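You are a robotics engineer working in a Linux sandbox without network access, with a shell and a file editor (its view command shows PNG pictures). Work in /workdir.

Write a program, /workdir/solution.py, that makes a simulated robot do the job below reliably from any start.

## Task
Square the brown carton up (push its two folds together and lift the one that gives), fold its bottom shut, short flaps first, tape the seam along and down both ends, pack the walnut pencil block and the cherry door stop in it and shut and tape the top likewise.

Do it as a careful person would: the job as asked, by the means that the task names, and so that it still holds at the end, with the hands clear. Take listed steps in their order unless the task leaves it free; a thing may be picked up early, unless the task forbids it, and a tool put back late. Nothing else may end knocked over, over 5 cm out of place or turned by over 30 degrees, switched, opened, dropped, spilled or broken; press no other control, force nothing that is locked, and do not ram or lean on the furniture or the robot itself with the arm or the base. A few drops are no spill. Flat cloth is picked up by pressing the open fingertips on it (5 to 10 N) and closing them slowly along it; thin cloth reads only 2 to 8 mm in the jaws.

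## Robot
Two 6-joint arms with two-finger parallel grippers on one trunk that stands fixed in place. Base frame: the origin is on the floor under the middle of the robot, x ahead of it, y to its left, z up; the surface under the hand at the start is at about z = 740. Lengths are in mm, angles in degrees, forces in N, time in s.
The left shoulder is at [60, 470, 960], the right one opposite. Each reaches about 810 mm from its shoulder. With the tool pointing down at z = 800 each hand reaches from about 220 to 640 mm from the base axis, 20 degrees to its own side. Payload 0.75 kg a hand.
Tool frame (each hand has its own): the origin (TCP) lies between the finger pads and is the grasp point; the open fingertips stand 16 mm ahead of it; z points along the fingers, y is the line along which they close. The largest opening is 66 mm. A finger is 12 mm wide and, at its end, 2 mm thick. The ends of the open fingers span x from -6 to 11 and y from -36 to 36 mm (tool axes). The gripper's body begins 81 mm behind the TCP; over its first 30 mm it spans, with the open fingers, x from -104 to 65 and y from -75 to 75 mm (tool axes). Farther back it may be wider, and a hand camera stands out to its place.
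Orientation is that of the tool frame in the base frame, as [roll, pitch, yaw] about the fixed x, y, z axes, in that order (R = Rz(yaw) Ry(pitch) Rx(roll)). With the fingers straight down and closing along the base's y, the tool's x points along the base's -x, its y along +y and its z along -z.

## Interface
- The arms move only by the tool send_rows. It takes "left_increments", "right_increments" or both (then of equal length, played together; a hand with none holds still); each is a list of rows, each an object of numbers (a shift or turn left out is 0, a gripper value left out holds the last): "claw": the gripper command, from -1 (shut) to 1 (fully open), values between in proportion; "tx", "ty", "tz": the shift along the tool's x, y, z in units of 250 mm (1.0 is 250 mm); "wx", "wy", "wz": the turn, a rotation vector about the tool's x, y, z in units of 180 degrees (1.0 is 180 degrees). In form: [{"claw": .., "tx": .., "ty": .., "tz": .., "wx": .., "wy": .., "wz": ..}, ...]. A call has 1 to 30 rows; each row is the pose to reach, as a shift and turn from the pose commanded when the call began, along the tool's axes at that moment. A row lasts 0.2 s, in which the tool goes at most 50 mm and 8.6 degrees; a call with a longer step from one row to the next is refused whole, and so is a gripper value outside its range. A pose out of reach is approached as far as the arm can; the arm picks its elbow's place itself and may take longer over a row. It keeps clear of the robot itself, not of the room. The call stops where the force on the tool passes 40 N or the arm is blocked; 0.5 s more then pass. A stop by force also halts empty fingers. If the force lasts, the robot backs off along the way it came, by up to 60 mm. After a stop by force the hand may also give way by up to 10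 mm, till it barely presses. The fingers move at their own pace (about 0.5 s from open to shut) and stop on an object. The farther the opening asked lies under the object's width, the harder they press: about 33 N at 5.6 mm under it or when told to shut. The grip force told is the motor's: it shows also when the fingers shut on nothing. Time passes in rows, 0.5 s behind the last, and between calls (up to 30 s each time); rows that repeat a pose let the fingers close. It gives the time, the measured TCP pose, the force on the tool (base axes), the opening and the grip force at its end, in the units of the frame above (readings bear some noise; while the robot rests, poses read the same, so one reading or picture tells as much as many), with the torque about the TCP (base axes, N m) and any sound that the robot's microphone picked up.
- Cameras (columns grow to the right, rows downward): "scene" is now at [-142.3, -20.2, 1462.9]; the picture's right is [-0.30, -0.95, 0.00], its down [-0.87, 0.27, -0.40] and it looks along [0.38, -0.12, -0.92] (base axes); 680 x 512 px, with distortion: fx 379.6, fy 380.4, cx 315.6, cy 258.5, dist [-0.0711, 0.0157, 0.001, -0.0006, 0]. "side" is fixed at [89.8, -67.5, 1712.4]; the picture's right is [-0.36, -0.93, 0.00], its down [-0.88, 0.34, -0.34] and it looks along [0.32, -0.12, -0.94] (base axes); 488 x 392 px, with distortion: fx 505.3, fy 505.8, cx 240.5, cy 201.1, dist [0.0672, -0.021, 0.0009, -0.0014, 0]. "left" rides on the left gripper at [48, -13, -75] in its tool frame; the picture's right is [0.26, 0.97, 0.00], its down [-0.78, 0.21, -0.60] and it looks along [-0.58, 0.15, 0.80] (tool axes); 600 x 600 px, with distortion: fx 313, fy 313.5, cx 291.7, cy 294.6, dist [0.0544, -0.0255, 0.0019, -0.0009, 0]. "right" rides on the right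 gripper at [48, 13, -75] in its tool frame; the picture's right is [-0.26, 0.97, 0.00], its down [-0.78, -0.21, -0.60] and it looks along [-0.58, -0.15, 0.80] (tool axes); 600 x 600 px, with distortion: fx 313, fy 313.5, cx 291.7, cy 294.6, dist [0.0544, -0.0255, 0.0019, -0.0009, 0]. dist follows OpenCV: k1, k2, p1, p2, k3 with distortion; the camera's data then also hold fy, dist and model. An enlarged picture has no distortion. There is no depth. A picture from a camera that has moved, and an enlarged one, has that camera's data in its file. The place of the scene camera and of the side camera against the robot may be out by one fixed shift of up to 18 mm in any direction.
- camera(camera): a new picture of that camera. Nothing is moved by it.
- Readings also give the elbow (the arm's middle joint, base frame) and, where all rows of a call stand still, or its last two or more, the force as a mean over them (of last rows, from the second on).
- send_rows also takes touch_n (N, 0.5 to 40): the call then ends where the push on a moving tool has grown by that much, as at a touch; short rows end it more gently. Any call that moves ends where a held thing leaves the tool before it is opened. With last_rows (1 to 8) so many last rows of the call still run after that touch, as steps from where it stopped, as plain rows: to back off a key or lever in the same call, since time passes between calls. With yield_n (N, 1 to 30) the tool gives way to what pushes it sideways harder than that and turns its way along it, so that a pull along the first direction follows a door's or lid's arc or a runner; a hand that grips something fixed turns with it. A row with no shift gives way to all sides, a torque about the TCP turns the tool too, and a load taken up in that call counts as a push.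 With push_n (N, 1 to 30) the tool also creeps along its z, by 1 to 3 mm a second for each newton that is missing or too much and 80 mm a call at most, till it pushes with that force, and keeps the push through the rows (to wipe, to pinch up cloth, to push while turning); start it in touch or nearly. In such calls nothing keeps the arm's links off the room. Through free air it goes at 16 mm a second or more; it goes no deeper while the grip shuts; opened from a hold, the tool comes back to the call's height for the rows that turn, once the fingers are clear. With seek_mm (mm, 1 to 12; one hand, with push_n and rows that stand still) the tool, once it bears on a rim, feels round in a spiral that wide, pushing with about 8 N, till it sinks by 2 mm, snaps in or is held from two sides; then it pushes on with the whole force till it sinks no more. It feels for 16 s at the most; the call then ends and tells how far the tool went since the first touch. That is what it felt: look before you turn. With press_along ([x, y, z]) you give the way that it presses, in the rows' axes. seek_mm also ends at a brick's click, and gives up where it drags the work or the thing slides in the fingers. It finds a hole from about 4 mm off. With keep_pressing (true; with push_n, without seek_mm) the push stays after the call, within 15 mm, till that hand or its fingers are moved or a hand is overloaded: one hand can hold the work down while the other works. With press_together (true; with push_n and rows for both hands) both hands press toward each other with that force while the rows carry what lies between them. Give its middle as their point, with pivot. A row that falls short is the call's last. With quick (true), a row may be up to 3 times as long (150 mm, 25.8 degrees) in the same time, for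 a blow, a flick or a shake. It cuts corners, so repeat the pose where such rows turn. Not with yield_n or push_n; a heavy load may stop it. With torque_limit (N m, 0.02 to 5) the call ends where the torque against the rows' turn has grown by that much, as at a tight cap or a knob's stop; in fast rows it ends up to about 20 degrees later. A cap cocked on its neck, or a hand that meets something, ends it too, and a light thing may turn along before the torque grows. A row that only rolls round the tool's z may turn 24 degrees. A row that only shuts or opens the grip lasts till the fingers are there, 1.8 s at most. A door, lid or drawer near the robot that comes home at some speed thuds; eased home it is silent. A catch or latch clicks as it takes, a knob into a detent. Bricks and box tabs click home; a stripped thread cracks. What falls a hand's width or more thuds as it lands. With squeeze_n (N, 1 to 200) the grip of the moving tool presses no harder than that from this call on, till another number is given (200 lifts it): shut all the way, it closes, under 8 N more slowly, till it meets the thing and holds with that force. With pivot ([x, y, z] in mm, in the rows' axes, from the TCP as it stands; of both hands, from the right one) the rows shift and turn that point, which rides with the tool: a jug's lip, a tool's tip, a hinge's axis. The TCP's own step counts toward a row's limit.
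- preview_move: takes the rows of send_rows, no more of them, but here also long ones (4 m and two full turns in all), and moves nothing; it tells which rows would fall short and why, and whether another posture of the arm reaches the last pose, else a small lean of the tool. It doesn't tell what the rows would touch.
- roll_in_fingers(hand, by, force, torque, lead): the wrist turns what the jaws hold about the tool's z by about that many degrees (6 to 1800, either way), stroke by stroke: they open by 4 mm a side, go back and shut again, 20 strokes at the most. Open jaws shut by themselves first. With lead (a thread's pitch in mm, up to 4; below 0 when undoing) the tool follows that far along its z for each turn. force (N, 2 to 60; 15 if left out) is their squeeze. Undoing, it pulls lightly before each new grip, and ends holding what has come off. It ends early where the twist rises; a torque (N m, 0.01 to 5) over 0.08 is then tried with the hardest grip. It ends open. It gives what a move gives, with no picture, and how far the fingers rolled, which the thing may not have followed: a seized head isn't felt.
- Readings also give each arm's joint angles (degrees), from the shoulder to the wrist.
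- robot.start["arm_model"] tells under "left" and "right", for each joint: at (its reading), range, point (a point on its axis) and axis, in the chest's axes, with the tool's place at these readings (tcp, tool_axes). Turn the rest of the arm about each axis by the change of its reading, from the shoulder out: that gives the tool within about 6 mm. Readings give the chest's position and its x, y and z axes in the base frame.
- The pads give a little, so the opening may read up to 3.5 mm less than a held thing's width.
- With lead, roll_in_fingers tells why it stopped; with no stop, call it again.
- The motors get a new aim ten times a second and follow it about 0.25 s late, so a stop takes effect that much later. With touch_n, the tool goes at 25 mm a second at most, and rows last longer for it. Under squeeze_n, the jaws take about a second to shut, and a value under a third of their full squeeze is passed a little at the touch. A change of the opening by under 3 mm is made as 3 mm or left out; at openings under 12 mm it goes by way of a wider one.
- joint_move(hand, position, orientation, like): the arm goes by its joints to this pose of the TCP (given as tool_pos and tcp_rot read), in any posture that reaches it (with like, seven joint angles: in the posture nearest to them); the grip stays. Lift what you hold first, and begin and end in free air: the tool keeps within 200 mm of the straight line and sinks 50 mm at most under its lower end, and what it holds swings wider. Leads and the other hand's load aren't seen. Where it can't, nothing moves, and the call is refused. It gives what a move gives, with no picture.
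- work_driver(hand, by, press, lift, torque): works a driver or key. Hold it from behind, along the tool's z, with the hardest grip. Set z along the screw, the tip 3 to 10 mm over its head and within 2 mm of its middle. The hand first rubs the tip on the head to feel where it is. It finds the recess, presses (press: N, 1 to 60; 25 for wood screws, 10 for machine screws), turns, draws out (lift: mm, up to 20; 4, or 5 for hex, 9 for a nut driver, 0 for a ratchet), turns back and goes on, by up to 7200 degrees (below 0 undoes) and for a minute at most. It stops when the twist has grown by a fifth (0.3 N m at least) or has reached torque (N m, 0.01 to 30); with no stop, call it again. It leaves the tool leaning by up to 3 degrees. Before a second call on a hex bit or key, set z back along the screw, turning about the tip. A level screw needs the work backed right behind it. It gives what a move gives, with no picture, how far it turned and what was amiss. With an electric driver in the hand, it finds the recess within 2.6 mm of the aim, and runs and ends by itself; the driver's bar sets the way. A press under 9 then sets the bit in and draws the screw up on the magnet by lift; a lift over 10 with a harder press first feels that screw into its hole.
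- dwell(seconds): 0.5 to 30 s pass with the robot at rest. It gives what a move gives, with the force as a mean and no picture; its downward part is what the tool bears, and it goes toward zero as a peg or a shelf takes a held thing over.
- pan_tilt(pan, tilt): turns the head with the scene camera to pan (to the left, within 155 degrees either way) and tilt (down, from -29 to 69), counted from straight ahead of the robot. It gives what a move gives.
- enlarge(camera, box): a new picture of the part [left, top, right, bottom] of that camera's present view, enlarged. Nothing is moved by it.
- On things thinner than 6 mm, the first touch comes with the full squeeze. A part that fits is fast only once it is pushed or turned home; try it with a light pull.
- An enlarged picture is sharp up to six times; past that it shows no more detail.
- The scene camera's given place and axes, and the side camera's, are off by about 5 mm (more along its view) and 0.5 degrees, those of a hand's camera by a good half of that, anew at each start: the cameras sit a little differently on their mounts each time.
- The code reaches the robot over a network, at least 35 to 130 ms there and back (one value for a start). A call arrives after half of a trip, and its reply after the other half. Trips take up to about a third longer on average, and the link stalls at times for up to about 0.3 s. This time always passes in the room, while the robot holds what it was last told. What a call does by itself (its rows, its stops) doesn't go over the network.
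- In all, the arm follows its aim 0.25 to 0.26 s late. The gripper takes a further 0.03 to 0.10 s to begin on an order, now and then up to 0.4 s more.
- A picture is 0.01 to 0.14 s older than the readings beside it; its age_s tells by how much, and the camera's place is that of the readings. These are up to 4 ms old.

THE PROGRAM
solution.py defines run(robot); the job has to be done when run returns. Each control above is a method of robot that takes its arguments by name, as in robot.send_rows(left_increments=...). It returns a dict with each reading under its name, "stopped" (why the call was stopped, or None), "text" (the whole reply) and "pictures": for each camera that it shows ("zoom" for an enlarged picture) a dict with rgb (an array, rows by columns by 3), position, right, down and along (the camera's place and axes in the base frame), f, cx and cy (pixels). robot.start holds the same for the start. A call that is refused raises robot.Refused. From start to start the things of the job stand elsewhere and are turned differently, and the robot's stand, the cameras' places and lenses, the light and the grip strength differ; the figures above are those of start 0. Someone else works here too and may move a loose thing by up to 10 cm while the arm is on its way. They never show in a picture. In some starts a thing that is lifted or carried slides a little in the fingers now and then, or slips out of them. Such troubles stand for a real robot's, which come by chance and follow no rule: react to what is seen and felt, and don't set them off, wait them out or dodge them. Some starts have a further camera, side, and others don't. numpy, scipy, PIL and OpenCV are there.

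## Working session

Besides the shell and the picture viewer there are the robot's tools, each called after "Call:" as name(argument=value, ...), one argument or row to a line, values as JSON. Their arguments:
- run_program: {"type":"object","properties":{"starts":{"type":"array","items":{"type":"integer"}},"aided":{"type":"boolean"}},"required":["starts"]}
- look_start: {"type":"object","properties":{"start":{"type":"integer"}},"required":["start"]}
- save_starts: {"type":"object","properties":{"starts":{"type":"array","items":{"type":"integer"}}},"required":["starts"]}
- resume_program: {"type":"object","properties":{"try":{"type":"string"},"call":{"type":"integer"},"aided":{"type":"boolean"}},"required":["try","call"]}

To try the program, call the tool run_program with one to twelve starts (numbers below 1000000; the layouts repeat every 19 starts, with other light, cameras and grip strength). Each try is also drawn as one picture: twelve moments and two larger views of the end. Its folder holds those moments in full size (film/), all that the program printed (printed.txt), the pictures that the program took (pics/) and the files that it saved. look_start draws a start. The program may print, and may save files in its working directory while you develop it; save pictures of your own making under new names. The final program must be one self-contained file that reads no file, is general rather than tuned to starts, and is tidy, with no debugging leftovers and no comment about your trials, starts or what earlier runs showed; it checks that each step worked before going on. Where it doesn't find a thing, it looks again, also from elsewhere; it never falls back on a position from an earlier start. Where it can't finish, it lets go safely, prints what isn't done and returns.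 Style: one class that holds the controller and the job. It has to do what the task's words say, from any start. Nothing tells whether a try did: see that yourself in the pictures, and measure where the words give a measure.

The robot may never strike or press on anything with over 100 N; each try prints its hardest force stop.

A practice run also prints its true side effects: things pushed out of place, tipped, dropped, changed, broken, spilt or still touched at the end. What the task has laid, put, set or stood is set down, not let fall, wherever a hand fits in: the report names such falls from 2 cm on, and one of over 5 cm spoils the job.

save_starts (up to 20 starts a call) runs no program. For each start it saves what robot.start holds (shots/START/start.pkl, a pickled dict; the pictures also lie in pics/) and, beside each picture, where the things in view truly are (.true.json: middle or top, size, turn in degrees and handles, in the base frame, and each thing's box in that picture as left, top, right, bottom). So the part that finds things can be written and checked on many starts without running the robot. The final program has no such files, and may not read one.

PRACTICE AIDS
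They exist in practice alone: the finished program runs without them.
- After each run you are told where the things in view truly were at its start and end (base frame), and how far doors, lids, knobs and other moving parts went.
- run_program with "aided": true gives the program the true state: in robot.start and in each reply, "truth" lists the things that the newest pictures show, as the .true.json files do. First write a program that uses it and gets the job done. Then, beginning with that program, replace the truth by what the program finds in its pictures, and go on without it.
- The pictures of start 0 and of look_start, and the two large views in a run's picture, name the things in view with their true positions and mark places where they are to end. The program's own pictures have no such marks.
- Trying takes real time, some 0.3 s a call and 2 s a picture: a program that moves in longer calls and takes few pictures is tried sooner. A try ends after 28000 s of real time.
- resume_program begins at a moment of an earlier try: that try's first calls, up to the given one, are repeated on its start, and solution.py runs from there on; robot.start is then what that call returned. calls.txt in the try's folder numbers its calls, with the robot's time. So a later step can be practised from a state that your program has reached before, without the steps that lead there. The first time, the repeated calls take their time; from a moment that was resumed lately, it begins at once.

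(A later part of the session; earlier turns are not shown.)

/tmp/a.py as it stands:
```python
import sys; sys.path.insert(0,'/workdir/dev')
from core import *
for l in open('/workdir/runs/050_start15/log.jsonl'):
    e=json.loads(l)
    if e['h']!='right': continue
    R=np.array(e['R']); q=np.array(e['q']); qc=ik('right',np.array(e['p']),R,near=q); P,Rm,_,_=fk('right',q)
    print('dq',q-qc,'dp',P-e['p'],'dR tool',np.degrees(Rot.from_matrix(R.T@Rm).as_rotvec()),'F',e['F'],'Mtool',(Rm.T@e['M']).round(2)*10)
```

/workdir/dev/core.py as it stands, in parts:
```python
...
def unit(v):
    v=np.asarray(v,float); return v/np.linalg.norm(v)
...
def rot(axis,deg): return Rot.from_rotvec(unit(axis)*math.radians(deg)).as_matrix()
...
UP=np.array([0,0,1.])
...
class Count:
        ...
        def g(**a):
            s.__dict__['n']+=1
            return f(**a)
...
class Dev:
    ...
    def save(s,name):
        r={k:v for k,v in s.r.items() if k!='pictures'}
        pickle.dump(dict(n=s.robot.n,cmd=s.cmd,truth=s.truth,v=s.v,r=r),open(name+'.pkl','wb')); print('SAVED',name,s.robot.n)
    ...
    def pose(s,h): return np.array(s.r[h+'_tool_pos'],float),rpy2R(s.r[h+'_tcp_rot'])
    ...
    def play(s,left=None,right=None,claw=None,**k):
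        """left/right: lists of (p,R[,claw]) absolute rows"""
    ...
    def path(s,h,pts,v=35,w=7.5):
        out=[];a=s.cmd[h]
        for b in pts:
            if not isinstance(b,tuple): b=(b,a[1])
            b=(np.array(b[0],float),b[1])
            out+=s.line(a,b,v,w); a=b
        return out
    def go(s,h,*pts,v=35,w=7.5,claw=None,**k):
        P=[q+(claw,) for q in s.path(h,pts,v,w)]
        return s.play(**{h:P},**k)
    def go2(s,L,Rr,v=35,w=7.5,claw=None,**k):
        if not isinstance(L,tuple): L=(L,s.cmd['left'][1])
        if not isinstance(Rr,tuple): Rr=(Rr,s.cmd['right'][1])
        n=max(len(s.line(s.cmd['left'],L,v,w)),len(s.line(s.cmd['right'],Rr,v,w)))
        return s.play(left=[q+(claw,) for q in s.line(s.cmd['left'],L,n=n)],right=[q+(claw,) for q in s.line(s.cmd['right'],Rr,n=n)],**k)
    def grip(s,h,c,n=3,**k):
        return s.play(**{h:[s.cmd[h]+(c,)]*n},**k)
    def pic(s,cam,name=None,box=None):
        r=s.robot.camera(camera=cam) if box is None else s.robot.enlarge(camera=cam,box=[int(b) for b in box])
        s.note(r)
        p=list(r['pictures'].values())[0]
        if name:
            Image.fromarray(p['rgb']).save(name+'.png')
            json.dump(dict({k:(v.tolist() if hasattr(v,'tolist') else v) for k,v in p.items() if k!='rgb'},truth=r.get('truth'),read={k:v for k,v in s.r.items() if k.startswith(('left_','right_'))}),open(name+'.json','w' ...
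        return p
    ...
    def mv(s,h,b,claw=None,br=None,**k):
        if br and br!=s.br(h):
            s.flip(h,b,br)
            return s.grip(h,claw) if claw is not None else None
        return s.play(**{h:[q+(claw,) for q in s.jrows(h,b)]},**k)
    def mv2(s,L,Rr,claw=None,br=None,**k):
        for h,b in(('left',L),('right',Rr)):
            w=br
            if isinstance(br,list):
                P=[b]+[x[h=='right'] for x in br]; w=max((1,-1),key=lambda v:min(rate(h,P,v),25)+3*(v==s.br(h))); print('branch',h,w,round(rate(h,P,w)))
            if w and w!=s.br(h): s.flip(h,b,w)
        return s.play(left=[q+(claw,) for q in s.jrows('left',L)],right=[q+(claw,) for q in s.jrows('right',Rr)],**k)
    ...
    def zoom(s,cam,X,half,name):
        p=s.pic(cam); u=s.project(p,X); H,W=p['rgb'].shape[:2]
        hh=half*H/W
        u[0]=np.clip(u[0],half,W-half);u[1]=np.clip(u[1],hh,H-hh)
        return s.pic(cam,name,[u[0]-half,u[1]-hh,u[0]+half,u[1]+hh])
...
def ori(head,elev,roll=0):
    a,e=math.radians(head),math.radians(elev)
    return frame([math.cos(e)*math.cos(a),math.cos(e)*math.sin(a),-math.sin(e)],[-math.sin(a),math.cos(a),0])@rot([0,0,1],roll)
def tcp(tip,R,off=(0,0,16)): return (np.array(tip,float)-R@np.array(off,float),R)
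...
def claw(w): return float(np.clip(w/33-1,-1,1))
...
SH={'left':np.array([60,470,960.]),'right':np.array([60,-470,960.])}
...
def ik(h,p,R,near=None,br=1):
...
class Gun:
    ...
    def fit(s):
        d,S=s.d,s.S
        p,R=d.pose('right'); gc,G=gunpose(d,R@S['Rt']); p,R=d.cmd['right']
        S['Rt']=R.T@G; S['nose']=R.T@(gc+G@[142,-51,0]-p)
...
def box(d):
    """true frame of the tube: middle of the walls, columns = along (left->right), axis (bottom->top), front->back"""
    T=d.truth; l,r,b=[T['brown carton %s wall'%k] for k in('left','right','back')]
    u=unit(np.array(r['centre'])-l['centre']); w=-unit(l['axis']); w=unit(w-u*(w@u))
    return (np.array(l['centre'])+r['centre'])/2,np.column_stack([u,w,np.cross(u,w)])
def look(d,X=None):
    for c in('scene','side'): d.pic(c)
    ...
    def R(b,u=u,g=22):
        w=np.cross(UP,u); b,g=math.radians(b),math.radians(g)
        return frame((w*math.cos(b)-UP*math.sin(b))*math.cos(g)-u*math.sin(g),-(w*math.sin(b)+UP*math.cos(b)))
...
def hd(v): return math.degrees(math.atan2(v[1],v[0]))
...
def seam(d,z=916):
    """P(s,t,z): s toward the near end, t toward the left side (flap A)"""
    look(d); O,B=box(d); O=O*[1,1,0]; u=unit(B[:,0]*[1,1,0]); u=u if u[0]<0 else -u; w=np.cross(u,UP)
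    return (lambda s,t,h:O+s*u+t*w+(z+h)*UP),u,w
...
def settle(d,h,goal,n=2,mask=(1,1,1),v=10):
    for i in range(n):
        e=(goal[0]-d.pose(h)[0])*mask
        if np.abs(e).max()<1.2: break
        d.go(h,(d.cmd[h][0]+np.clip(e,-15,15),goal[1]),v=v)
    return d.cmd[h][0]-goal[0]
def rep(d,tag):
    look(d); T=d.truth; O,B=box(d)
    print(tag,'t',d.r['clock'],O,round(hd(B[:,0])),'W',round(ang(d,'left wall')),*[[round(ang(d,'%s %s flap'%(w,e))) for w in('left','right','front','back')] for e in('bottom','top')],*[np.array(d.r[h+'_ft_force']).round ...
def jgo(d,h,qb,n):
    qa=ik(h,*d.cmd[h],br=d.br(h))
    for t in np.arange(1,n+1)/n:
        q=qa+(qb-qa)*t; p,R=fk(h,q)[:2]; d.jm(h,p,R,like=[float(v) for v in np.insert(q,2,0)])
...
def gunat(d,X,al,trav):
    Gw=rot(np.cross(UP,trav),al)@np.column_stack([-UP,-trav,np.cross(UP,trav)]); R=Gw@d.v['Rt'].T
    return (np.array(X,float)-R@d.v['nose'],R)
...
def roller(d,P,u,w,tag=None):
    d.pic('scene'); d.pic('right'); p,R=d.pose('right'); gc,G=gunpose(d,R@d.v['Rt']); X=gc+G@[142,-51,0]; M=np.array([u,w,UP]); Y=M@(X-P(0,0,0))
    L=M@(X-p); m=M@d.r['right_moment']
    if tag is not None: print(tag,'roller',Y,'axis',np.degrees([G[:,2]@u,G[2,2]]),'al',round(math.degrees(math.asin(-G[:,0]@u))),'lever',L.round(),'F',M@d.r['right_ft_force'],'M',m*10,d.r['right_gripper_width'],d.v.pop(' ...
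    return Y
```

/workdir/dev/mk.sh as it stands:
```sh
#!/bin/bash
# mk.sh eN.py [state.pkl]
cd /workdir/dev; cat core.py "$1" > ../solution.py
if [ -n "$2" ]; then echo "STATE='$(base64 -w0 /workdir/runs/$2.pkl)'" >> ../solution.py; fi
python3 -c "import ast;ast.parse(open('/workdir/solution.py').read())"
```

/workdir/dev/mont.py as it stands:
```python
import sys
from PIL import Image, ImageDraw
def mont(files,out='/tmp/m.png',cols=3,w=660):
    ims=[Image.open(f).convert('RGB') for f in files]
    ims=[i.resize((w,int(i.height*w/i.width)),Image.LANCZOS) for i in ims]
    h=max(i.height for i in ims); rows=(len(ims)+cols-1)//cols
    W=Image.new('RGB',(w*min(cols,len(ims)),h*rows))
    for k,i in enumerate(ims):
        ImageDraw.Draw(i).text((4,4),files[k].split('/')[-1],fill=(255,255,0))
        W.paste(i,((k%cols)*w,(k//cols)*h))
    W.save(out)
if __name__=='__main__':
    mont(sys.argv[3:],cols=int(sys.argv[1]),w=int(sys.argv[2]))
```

Call:
resume_program(
  try="048_start15",
  call=321,
  aided=true,
)

```text
start 15: the program crashed; ended at 411 s after 21 calls; force stops 0; side effects: order back bottom is still touched; order front bottom is still touched; order gun is still touched; picture: runs/053_start15/film.png
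truly, at the start (base frame, mm): brown carton middle [445.0, -130.0, 742.0], turned -90.0 degrees; walnut pencil block middle [553.0, 168.0, 759.0], turned -99.0 degrees; brown carton inside top [400.0, -130.0, 818.0], turned -90.0 degrees; cherry door stop middle [381.0, 168.0, 757.0], turned 78.0 degrees; brown carton left bottom flap middle [360.0, -100.0, 748.0], turned to 0.0 degrees (shut 90.0, open 0.0); brown carton front bottom flap middle [356.0, -130.0, 742.0], turned to 0.0 degrees (shut 90.0, open 0.0); brown carton left wall middle [445.0, -100.0, 748.0], turned to 2.0 degrees (shut 90.0, open 0.0); brown carton back bottom flap middle [356.0, -280.0, 751.0], turned to 0.0 degrees (shut 90.0, open 0.0); brown carton back wall middle [445.0, -280.0, 751.0], turned to 178.0 degrees (shut 90.0, open 0.0); brown carton right bottom flap middle [360.0, -310.0, 744.0], turned to -0.0 degrees (shut 90.0, open 0.0); brown carton left top flap middle [530.0, -100.0, 748.0], turned to 0.0 degrees (shut 90.0, open 0.0); brown carton front top flap middle [534.0, -130.0, 742.0], turned to 0.0 degrees (shut 90.0, open 0.0); brown carton right wall middle [445.0, -310.0, 744.0], turned to 2.0 degrees (shut 90.0, open 0.0); brown carton back top flap middle [534.0, -280.0, 751.0], turned to 0.0 degrees (shut 90.0, open 0.0); red tape gun middle [465.0, -480.0, 769.0], turned 0.0 degrees; carton leaflet middle [745.0, -130.0, 873.0], turned -90.0 degrees
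truly, at the end (base frame, mm): brown carton middle [405.0, -133.0, 866.0], turned -24.0 degrees; brown carton inside top [436.0, -63.0, 911.0], turned -24.0 degrees; cherry door stop middle [385.0, 168.0, 757.0], turned 80.0 degrees; brown carton left bottom flap middle [373.0, -34.0, 914.0], turned to 88.8 degrees (shut 90.0, open 0.0); brown carton back bottom flap middle [451.0, -24.0, 931.0], turned to 69.5 degrees (shut 90.0, open 0.0); brown carton front bottom flap middle [421.0, -99.0, 924.0], turned to 79.3 degrees (shut 90.0, open 0.0); red tape gun middle [656.0, -178.0, 870.0], turned 161.0 degrees; brown carton left wall middle [338.0, -19.0, 866.0], turned to 90.9 degrees (shut 90.0, open 0.0); brown carton back wall middle [465.0, 8.0, 866.0], turned to 89.1 degrees (shut 90.0, open 0.0); brown carton right bottom flap middle [498.0, -91.0, 914.0], turned to 89.2 degrees (shut 90.0, open 0.0); carton leaflet middle [752.0, -130.0, 873.0], turned -89.0 degrees; brown carton right wall middle [533.0, -106.0, 866.0], turned to 90.9 degrees (shut 90.0, open 0.0); brown carton left top flap middle [337.0, -19.0, 782.0], turned to -1.2 degrees (shut 90.0, open 0.0); brown carton front top flap middle [406.0, -131.0, 778.0], turned to 3.1 degrees (shut 90.0, open 0.0); brown carton right top flap middle [532.0, -105.0, 782.0], turned to 1.4 degrees (shut 90.0, open 0.0)
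truly, parts that move: brown carton left bottom flap turns from 90 (shut) to 0 (open) degrees: 0 at the start, 0 to 90 on the way, 88.8 at the end; brown carton front bottom flap turns from 90 (shut) to 0 (open) degrees: 0 at the start, 0 to 90.3 on the way, 79.3 at the end; brown carton left wall turns from 90 (shut) to 0 (open) degrees: 2 at the start, 2 to 91.9 on the way, 90.9 at the end; brown carton back bottom flap turns from 90 (shut) to 0 (open) degrees: 0 at the start, 0 to 90.3 on the way, 69.5 at the end; brown carton back wall turns from 90 (shut) to 0 (open) degrees: 178 at the start, 88.1 to 178 on the way, 89.1 at the end; brown carton right bottom flap turns from 90 (shut) to 0 (open) degrees: -0 at the start, -0 to 90 on the way, 89.2 at the end; brown carton left top flap turns from 90 (shut) to 0 (open) degrees: 0 at the start, -1.2 to 0 on the way, -1.2 at the end; brown carton front top flap turns from 90 (shut) to 0 (open) degrees: 0 at the start, 0 to 8.5 on the way, 3.1 at the end
at roller [-147.2    2.8  -42.8] axis [2.3 2. ] al -35 lever [ 146.    1. -153.] F [ 7.1 -4.5 -3.4] M [-0.5 -1.6 -0.6] 21.8 
at roller [-142.4   -0.8  -56.7] axis [2.5 3.1] al -36 lever [ 148.   -1. -149.] F [-7.6  4.6 -4.9] M [ 0.3 -1.3  0.9] 21.8 
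SAVED lean 330
STOP stopped in row 7 (right hand): the arm was blocked; the commanded pose is now the measured
-112 roller [-122.    -9.3 -111. ] axis [2.1 6. ] al -38 lever [ 156.   -9. -143.] F [ 1.9 -2.8 -1.7] M [ 0.6 -0.2 -1.1] 21.8 
STOP stopped in row 21 (right hand): the arm was blocked; the commanded pose is now the measure
-100 roller [-122.6   -9.5 -118.1] axis [5. 8.] al -37 lever [ 154.   -7. -145.] F [ 1.9 -1.2 -2.1] M [-0.4 -0.8 -0.8] 21.8 
STOP stopped in row 22 (right hand): the arm was blocked; the commanded pose is now the measure
-90 roller [-121.7  -10.4 -124.3] axis [5.8 8. ] al -37 lever [ 154.   -5. -145.] F [ 1.   0.  -3.9] M [-1.  -1.2 -0.5] 21.8 
STOP stopped in row 22 (right hand): the arm was blocked; the commanded pose is now the measure
-80 roller [-121.6  -11.6 -129.7] axis [7.3 9. ] al -37 lever [ 153.   -5. -147.] F [-1.5  2.  -3.4] M [-0.7 -0.9  0.1] 21.8 
LIMIT right [ 659.  -138.6 1173.3] None
Traceback (most recent call last):
  File "solution.py", line 479, in run
    d.go('right',G(s,z,-35),G(s,z+8,-35),G(s,z-8,-35),G(s,z,-35),v=4); got='rip' in d.v.get('heard',''); Y=R(s); o[1]-=.7*Y[1]; o[2]-=.5*(Y[2]+40)
    ~~~~^^^^^^^^^^^^^^^^^^^^^^^^^^^^^^^^^^^^^^^^^^^^^^^^^^^^^^^^^^^^^
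  File "solution.py", line 106, in go
    return s.play(**{h:P},**k)
           ~~~~~~^^^^^^^^^^^^^
  File "solution.py", line 66, in play
    if not s.check(h,paths[h]): raise RuntimeError('limit')
                                ^^^^^^^^^^^^^^^^^^^^^^^^^^^
RuntimeError: limit
```

```bash
cd /workdir; sed -i "s#open('/workdir/runs/050_start15/log.jsonl')#open(sys.argv[1])#; s#print('dq'#print('qc',qc.round(),'dq'#" /tmp/a.py; python3 /tmp/a.py runs/053_start15/log.jsonl | cut -c1-150; ls runs/053_start15/film; python3 dev/mont.py 2 680 runs/053_start15/film/05*.png runs/053_start15/film/11*.png
```

```text
qc [  11.   54.   34. -107.  -57.  134.] dq [ 0.1  0.8  1.5 -0.9  0.3 -1.1] dp [  0.3  -0.1 -21.9] dR tool [1.  1.7 0.2] F [-8.3, -1.3, -3.4] Mtool [ 
qc [  11.   52.   39. -105.  -57.  132.] dq [ 0.   3.7 -0.8 -1.4 -0.5 -0.1] dp [  3.5   0.9 -42.1] dR tool [0.8 2.8 1.5] F [8.8, 1.2, -4.9] Mtool [-0.
00_387s.png
01_387s.png
02_387s.png
03_392s.png
04_393s.png
05_395s.png
06_395s.png
07_400s.png
08_405s.png
09_411s.png
10_411s.png
11_411s.png
```

View /tmp/m.png

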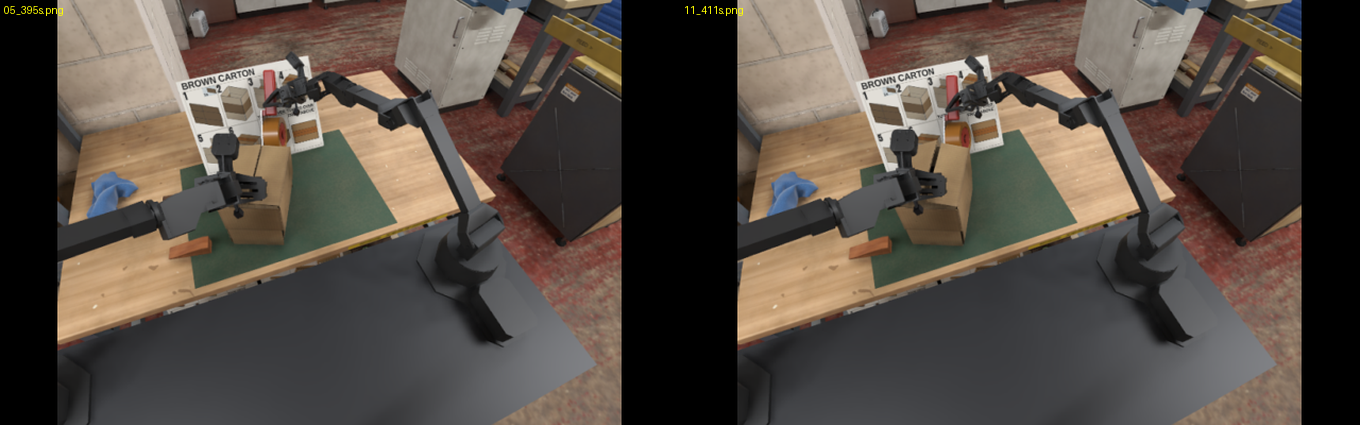

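```bash
cd /workdir/dev; cat > e38.py <<'E'
def run(robot):
    d=Dev(robot); P,u,w=seam(d); d.pic('right'); d.v.pop('heard',''); Gun(d).fit(); d.go('left',d.cmd['left'][0]-UP*10,v=5)
    o=np.zeros(3); G=lambda s,z,al:gunat(d,P(s+o[0],o[1],z+o[2]),al,u); R=lambda t=None:roller(d,P,u,w,t)
    d.go('right',G(100,45,45),G(20,45,45),G(-20,45,25),G(-40,45,3),v=10,w=3); R('at'); Gun(d).fit(); d.go('right',G(-40,28,3),v=6); Y=R('at'); o[1]-=Y[1]
    for z in(14,6,-2,-10):
        d.go('right',G(-40,z,3),v=4); Y=R(z)
        if d.r['right_ft_force'][2]>4: break
    for s in(-10,25,60,95,115,130):
        d.go('right',G(s,z,3),v=6); Y=R(s); o[1]-=.6*Y[1]; z-=np.clip(4-d.r['right_ft_force'][2],-3,3) if s<90 else 0
        if s==95: z=6
        if Y[0]>118: break
    d.zoom('side',P(50,0,0),70,'a'); d.save('end')
    d.go('right',G(130,15,3),v=5); q=ik('right',*G(135,10,68),br=-1); print(q,ik('right',*d.cmd['right'],br=-1))
    d.go('right',G(130,-5,10),G(135,-10,30),G(135,0,50),G(135,5,68),v=5,w=2.5); Y=R('tilted'); o+=[128,0,-8]-Y; o-=[128-135,0,-8-5]
    d.go('right',G(128,-8,68),v=5); R('set'); d.zoom('side',P(80,0,0),50,'b'); d.save('set')
    for s in(110,98,88): d.go('right',G(s,-8,68),v=5); Y=R(s); o[1]-=.6*Y[1]
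    for z in(-25,-42,-60): d.go('right',G(s,z,68),v=5); Y=R(z); o[1]-=.6*Y[1]
    d.zoom('side',P(80,0,0),50,'c'); d.save('down')
    for s,al in((125,68),(125,50),(135,35),(160,35),(200,35),(240,35)):
        d.go('right',G(s,-55,al),v=8,w=2.5); got='snap' in d.v.get('heard',''); R(s)
        if got: break
    d.zoom('side',P(80,0,0),50,'d'); d.go('right',d.cmd['right'][0]-w*100+UP*40); d.zoom('scene',P(50,0,0),70,'e'); d.save('away')
E
./mk.sh e38.py 049_start15/top; sed -i 's/o+=\[128,0,-8\]-Y; o-=\[128-135,0,-8-5\]/o+=np.clip([135,0,5]-Y,-25,25)/; s/o\[1\]-=.6\*Y\[1\]/o[1]-=np.clip(.6*Y[1],-5,5)/g' e38.py; ./mk.sh e38.py 049_start15/top; python3 dry.py 15 'E ' | tail -12| cut -c1-200
```

```text
LIMIT right [ 371.7  -26.1 1147.1] [ 56.7  -0.7 104.9  61.9  -5.3 -99.3]

    d.go('right',G(100,45,45),G(20,45,45),G(-20,45,25),G(-40,45,3),v=10,w=3); R('at'); Gun(d).fit(); d.go('right',G(-40,28,3),v=6); Y=R('at'); o[1]-=Y[1]
    ~~~~^^^^^^^^^^^^^^^^^^^^^^^^^^^^^^^^^^^^^^^^^^^^^^^^^^^^^^^^^^^^^^^^^^^^
  File "/workdir/solution.py", line 106, in go
    return s.play(**{h:P},**k)
           ~~~~~~^^^^^^^^^^^^^
  File "/workdir/solution.py", line 66, in play
    if not s.check(h,paths[h]): raise RuntimeError('limit')
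                                ^^^^^^^^^^^^^^^^^^^^^^^^^^^
RuntimeError: limit
```

```bash
cd /workdir; python3 dev/mont.py 3 520 runs/052_start6/a.png runs/052_start6/b.png $(ls runs/052_start6/film/0[6]*)
```

```text
(no output)
```

View /tmp/m.png

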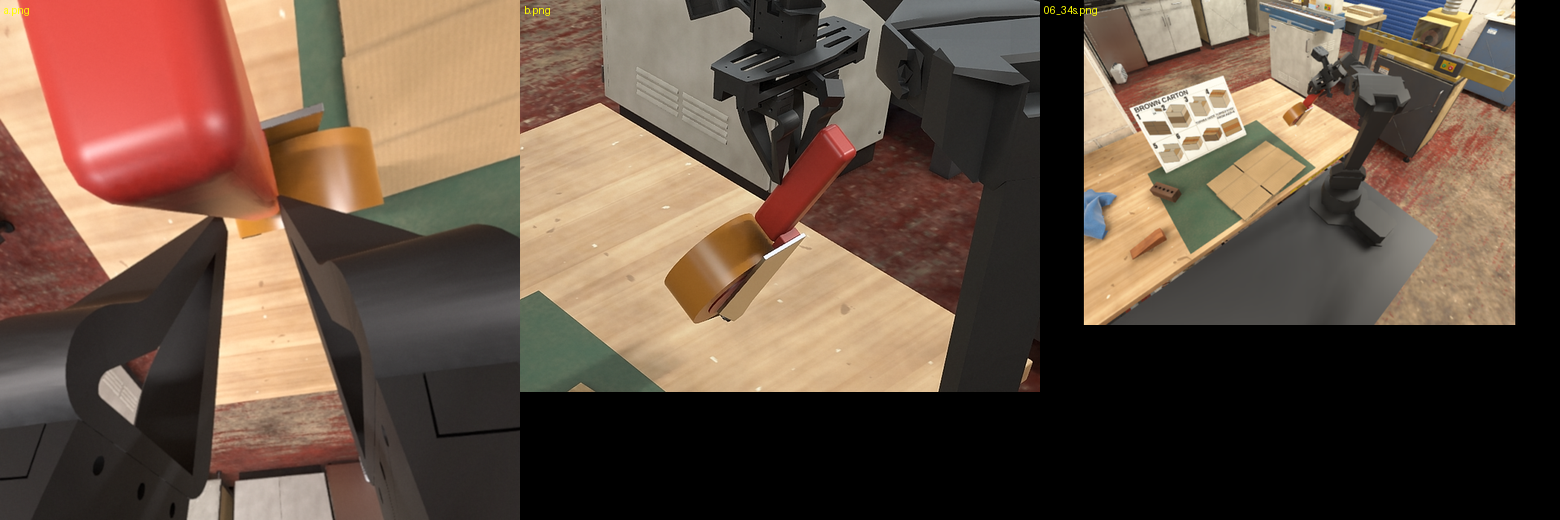

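```bash
cd /workdir/dev; cat >> core.py <<'E'
def press(d,F,hands,n=4):
    for i in range(n):
        e={h:np.clip((F-d.r[h+'_ft_force'][2])/1.1,-6,12) for h in hands}
        if max(abs(v) for v in e.values())<2.5: break
        d.play(**{h:d.path(h,[d.cmd[h][0]-UP*e[h]],v=5) for h in hands})
def turn2(d,goal,dpsi,z):
    look(d); O,B=box(d); O=O*[1,1,0]; u=unit(B[:,0]*[1,1,0]); w=np.cross(UP,u); goal=np.array([*goal,0.])
    C=[a*u+b*w for a in(-85,0,85) for b in(-52,0,52) if a or b]; want=rot(UP,103-dpsi/2)[:,0]
    r=max(C,key=lambda v:unit(v)@want+np.linalg.norm(v)/1500); Rs={'left':ori(-68,42),'right':ori(50,55)}
    def at(t,h): return [tcp(O+(goal-O)*t+sg*rot(UP,dpsi*t)@r+UP*(z+h),Rs[k],(11,0,16)) for k,sg in(('left',1),('right',-1))]
    d.mv2(*at(0,60),claw=-1,br=1); d.go2(*at(0,22),v=15); e=[d.pose(h)[0]-d.cmd[h][0] for h in SH]
    d.go2(*[(p-x,R) for (p,R),x in zip(at(0,-6),e)],v=7); press(d,9,SH); e=[d.cmd[h][0]-q[0] for h,q in zip(SH,at(0,0))]
    T=np.linspace(0,1,25)[1:]; d.play(**{h:[(at(t,0)[i][0]+e[i],Rs[h]) for t in T] for i,h in enumerate(SH)}); rep(d,'turned')
    d.go2(*[d.cmd[h][0]+UP*90 for h in SH],v=15); rep(d,'free')
def inline(d):
    d.pic('scene'); g=d.truth['red tape gun']; gc=np.array(g['centre']); G=rot(UP,g['yaw']); R=ori(g['yaw'],90,0)
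    tip=gc+G@[-87,-17,0]; tip[2]=748; P,R=tcp(tip,R,(2.5,0,16)); d.v['Rt']=R.T@G
    d.mv('right',(P+UP*130,R),claw=claw(56),br=1); d.go('right',P+UP*50,v=20); e=settle(d,'right',(P+UP*50,R))
    d.go('right',P+e,v=10); d.grip('right',-1,n=5); X=P+UP*300+G@[20,0,0]; d.go('right',X,v=15); E=90
    for i in range(4):
        d.pic('scene'); d.pic('right'); Gun(d).fit(); T=d.v['Rt']; rel=math.degrees(math.atan2(T[0,0],T[2,0])); print('rel',E,rel)
        if abs(rel)<3: break
        E+=rel; d.go('right',(X,ori(g['yaw'],E)),w=4)
E
cat > e39.py <<'E'
def run(robot):
    d=Dev(robot); P,u,w=seam(d); d.pic('right'); d.v.pop('heard',''); Gun(d).fit()
    d.go('left',d.cmd['left'][0]+UP*90+w*30); d.go('right',d.cmd['right'][0]+UP*40); d.mv('right',gunat(d,P(-100,-200,40),0,u))
    def up(a,dz=0):
        Gw=rot(UP,14+1.1*a)@rot([0,1,0],a); R=Gw@d.v['Rt'].T; X=np.array([405+.4*a,-497+.4*a,740-(Gw@[209,-34,-29])[2]+dz]); return (X,R)
    jgo(d,'right',ik('right',*up(55,70),br=1),6); d.go('right',*[up(a,8) for a in range(55,-1,-5)],v=12,w=4); d.go('right',up(0,-2),v=5); d.grip('right',claw(56)); d.go('right',d.cmd['right'][0]+UP*200); d.pic('scene'); print(d.truth['red tape gun']); d.save('laid')
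    psi=hd(u)%360
    for goal,n in(((400,-100),2),((380,-140),1)):
        turn2(d,goal,(268-psi)/n,919.4); O,B=box(d); psi=max((hd(B[:,0])%360,hd(-B[:,0])%360),key=lambda a:-abs(a-psi-(268-psi)/n))
    d.save('turned'); inline(d); d.pic('right','a'); d.pic('scene','b'); d.save('inline')
E
./mk.sh e39.py 049_start15/top; python3 dry.py 15 'E ' | tail -12| cut -c1-200
```

```text
PLATE right [160.8  12.9 854. ] 4.999999999999886

    d.mv('right',(P+UP*130,R),claw=claw(56),br=1); d.go('right',P+UP*50,v=20); e=settle(d,'right',(P+UP*50,R))
                                                   ~~~~^^^^^^^^^^^^^^^^^^^^^^
  File "/workdir/solution.py", line 106, in go
    return s.play(**{h:P},**k)
           ~~~~~~^^^^^^^^^^^^^
  File "/workdir/solution.py", line 66, in play
    if not s.check(h,paths[h]): raise RuntimeError('limit')
                                ^^^^^^^^^^^^^^^^^^^^^^^^^^^
RuntimeError: limit
```

Call:
resume_program(
  try="049_start15",
  call=392,
  aided=true,
)

```text
start 15: the program ran to its end; ended at 507 s after 57 calls; force stops 0; side effects: order gun is still touched; picture: runs/054_start15/film.png
truly, at the start (base frame, mm): brown carton middle [445.0, -130.0, 742.0], turned -90.0 degrees; walnut pencil block middle [553.0, 168.0, 759.0], turned -99.0 degrees; brown carton inside top [400.0, -130.0, 818.0], turned -90.0 degrees; cherry door stop middle [381.0, 168.0, 757.0], turned 78.0 degrees; brown carton left bottom flap middle [360.0, -100.0, 748.0], turned to 0.0 degrees (shut 90.0, open 0.0); brown carton front bottom flap middle [356.0, -130.0, 742.0], turned to 0.0 degrees (shut 90.0, open 0.0); brown carton left wall middle [445.0, -100.0, 748.0], turned to 2.0 degrees (shut 90.0, open 0.0); brown carton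 back bottom flap middle [356.0, -280.0, 751.0], turned to 0.0 degrees (shut 90.0, open 0.0); brown carton back wall middle [445.0, -280.0, 751.0], turned to 178.0 degrees (shut 90.0, open 0.0); brown carton right bottom flap middle [360.0, -310.0, 744.0], turned to -0.0 degrees (shut 90.0, open 0.0); brown carton left top flap middle [530.0, -100.0, 748.0], turned to 0.0 degrees (shut 90.0, open 0.0); brown carton front top flap middle [534.0, -130.0, 742.0], turned to 0.0 degrees (shut 90.0, open 0.0); brown carton right wall middle [445.0, -310.0, 744.0], turned to 2.0 degrees (shut 90.0, open 0.0); brown carton back top flap middle [534.0, -280.0, 751.0], turned to 0.0 degrees (shut 90.0, open 0.0); red tape gun middle [465.0, -480.0, 769.0], turned 0.0 degrees; carton leaflet middle [745.0, -130.0, 873.0], turned -90.0 degrees
truly, at the end (base frame, mm): brown carton middle [417.0, -189.0, 866.0], turned 11.0 degrees; walnut pencil block middle [553.0, 168.0, 759.0], turned -99.0 degrees; brown carton inside top [403.0, -114.0, 911.0], turned 11.0 degrees; cherry door stop middle [385.0, 168.0, 757.0], turned 80.0 degrees; brown carton left bottom flap middle [333.0, -125.0, 913.0], turned to 90.0 degrees (shut 90.0, open 0.0); brown carton back bottom flap middle [391.0, -77.0, 917.0], turned to 90.3 degrees (shut 90.0, open 0.0); brown carton front bottom flap middle [410.0, -152.0, 917.0], turned to 90.3 degrees (shut 90.0, open 0.0); red tape gun middle [421.0, -468.0, 965.0], turned 14.0 degrees; brown carton left wall middle [296.0, -134.0, 866.0], turned to 91.9 degrees (shut 90.0, open 0.0); brown carton right bottom flap middle [469.0, -103.0, 913.0], turned to 90.0 degrees (shut 90.0, open 0.0); brown carton back wall middle [384.0, -39.0, 866.0],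 turned to 88.1 degrees (shut 90.0, open 0.0); brown carton left top flap middle [295.0, -134.0, 782.0], turned to -1.1 degrees (shut 90.0, open 0.0); brown carton right wall middle [506.0, -94.0, 866.0], turned to 91.9 degrees (shut 90.0, open 0.0); brown carton back top flap middle [384.0, -38.0, 778.0], turned to -1.5 degrees (shut 90.0, open 0.0); brown carton front top flap middle [417.0, -189.0, 778.0], turned to 0.8 degrees (shut 90.0, open 0.0); brown carton right top flap middle [506.0, -95.0, 782.0], turned to 0.0 degrees (shut 90.0, open 0.0)
truly, parts that move: brown carton left bottom flap turns from 90 (shut) to 0 (open) degrees: 0 at the start, 0 to 90 on the way, 90 at the end; brown carton front bottom flap turns from 90 (shut) to 0 (open) degrees: 0 at the start, 0 to 90.3 on the way, 90.3 at the end; brown carton left wall turns from 90 (shut) to 0 (open) degrees: 2 at the start, 2 to 91.9 on the way, 91.9 at the end; brown carton back bottom flap turns from 90 (shut) to 0 (open) degrees: 0 at the start, 0 to 90.3 on the way, 90.3 at the end; brown carton back wall turns from 90 (shut) to 0 (open) degrees: 178 at the start, 88.1 to 178 on the way, 88.1 at the end; brown carton right bottom flap turns from 90 (shut) to 0 (open) degrees: -0 at the start, -0 to 90 on the way, 90 at the end; brown carton left top flap turns from 90 (shut) to 0 (open) degrees: 0 at the start, -1.2 to 0 on the way, -1.1 at the end; brown carton front top flap turns from 90 (shut) to 0 (open) degrees: 0 at the start, -1.9 to 13.8 on the way, 0.8 at the end
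{'name': 'red tape gun', 'centre': [449.0, -455.0, 769.0], 'size': [307.0, 125.0, 58.0], 'yaw': 20.0, 'tilt': 0, 'foot_top_z': [740.0, 798.0], 'handles': [[366.0, -503.0, 769.0]]}
SAVED laid 409
turned t 475.4 [434. -73. 866.] -22 W 92 [90, 90, 90, 90] [-1, 0, 12, -3] [1. 1. 9.] [-4.  5. 10.] [6. 1. 5.] [-14.  21.   4.] 0.0
free t 477.4 [439.5 -80.  866. ] -24 W 92 [90, 90, 90, 90] [-1, 0, 0, 0] [ 1. -2. -3.] [ 0.  0. -2.] [ -1.   1. -28.] [ -2.  -1. -21.] 0.0
turned t 487.8 [ 435.5 -115.5  865. ] -5 W 92 [90, 90, 90, 90] [-1, 0, 14, -3] [ 2. 10. 10.] [-2. -7. 10.] [41. 19.  5.] [  9. -12.   2.] 0.0
free t 489.8 [ 401. -114.  866.] 11 W 92 [90, 90, 90, 90] [-1, 0, 1, -2] [ 2. -0. -1.] [ 0.  0. -2.] [ -0.   1. -32.] [ -2.  -2. -21.] 0.0
SAVED turned 433
rel 90 -21.98046072956422
rel 68.01953927043579 3.999688740459446
rel 72.01922801089523 1.9500654773615311
SAVED inline 449
```

```bash
cd /workdir/dev; cat >> core.py <<'E'
def swivel(d,goal,dpsi,z,sq=8):
    """one stroke; returns the angle it tried"""
    look(d); O,B=box(d); O=O*[1,1,0]; a=hd(B[:,0]); goal=np.array([*goal,0.]); C=[]
    for k in range(4):
        f=(a+90*k)%360
        if 52<=f<=152: C.append((abs(np.clip(f+dpsi,55,150)-f)-.01*abs(f-100),f,np.clip(f+dpsi,55,150),108.5 if k%2==0 else 78.5))
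    _,f0,f1,half=max(C)
    def at(t,gap,h=0):
        f=f0+(f1-f0)*t; n=rot(UP,f)[:,0]; X=O+(goal-O)*t+UP*(z+h)
        return [tcp(X+n*(half+gap),ori(-72+.45*(f-108),40),(-6,0,16)),tcp(X-n*(half+gap),ori(50+.55*(f-50),42),(-6,0,16))]
    d.mv2(*at(0,30,95),claw=-1,br=1); d.go2(*at(0,22),v=20); e=[d.pose(h)[0]-d.cmd[h][0] for h in SH]
    f=lambda *a:[(p-x,R) for (p,R),x in zip(at(*a),e)]
    d.go2(*f(0,-sq),v=6); rep(d,'clamp'); T=np.linspace(0,1,25)[1:]; d.play(**{h:[f(t,-sq)[i] for t in T] for i,h in enumerate(SH)}); rep(d,'turned %d'%(f1-f0))
    d.go2(*f(1,22),v=6); d.go2(*f(1,35,120),v=25); rep(d,'free'); O,B=box(d)
    return (hd(B[:,0])-a+180)%360-180
E
cat > e40.py <<'E'
def run(robot):
    d=Dev(robot); todo=268-191
    d.go2(d.cmd['left'][0]+UP*30,d.cmd['right'][0]+UP*30)
    for i in range(3):
        todo-=swivel(d,(380,-140),todo,872)
        if abs(todo)<8: break
    d.go('right',d.cmd['right'][0]+[0,-100,30]); d.save('turned')
    look(d); O,B=box(d); O=O*[1,1,0]; u=unit(B[:,0]*[1,1,0]); u=u if u[1]<0 else -u; w=np.cross(UP,u); P=lambda s,t,h:O+s*u+t*w+(916+h)*UP
    RL=ori(hd(u)+12,45); d.mv('left',tcp(P(-75,0,70),RL,(11,0,16)),claw=1); d.go('left',tcp(P(-75,0,25),RL,(11,0,16)),v=15); e=settle(d,'left',d.cmd['left']); d.go('left',tcp(P(-75,0,-10)+e,RL,(11,0,16)),v=8); press(d,20,['left']); rep(d,'held')
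    inline(d); q=gunat(d,P(-20,0,75),25,u); print(ik('right',*q)); d.mv('right',gunat(d,P(130,0,80),25,u)); d.go('right',q); d.pic('right','a'); d.pic('left','b'); d.pic('scene','c'); roller(d,P,u,w,'at'); d.save('inline')
E
./mk.sh e40.py 054_start15/turned; python3 dry.py 15 'E ' | tail -12| cut -c1-200
```

```text
LIMIT left [349.1 -49.9 877.7] [ 59.2  30.5  96.8  61.3   6.  -65.6]

    todo-=swivel(d,(380,-140),todo,872)
          ~~~~~~^^^^^^^^^^^^^^^^^^^^^^^
  File "/workdir/solution.py", line 508, in swivel
    d.go2(*f(0,-sq),v=6); rep(d,'clamp'); T=np.linspace(0,1,25)[1:]; d.play(**{h:[f(t,-sq)[i] for t in T] for i,h in enumerate(SH)}); rep(d,'turned %d'%(f1-f0))
                                                                     ~~~~~~^^^^^^^^^^^^^^^^^^^^^^^^^^^^^^^^^^^^^^^^^^^^^^^^^^^^^^^^^
  File "/workdir/solution.py", line 66, in play
    if not s.check(h,paths[h]): raise RuntimeError('limit')
                                ^^^^^^^^^^^^^^^^^^^^^^^^^^^
RuntimeError: limit
```

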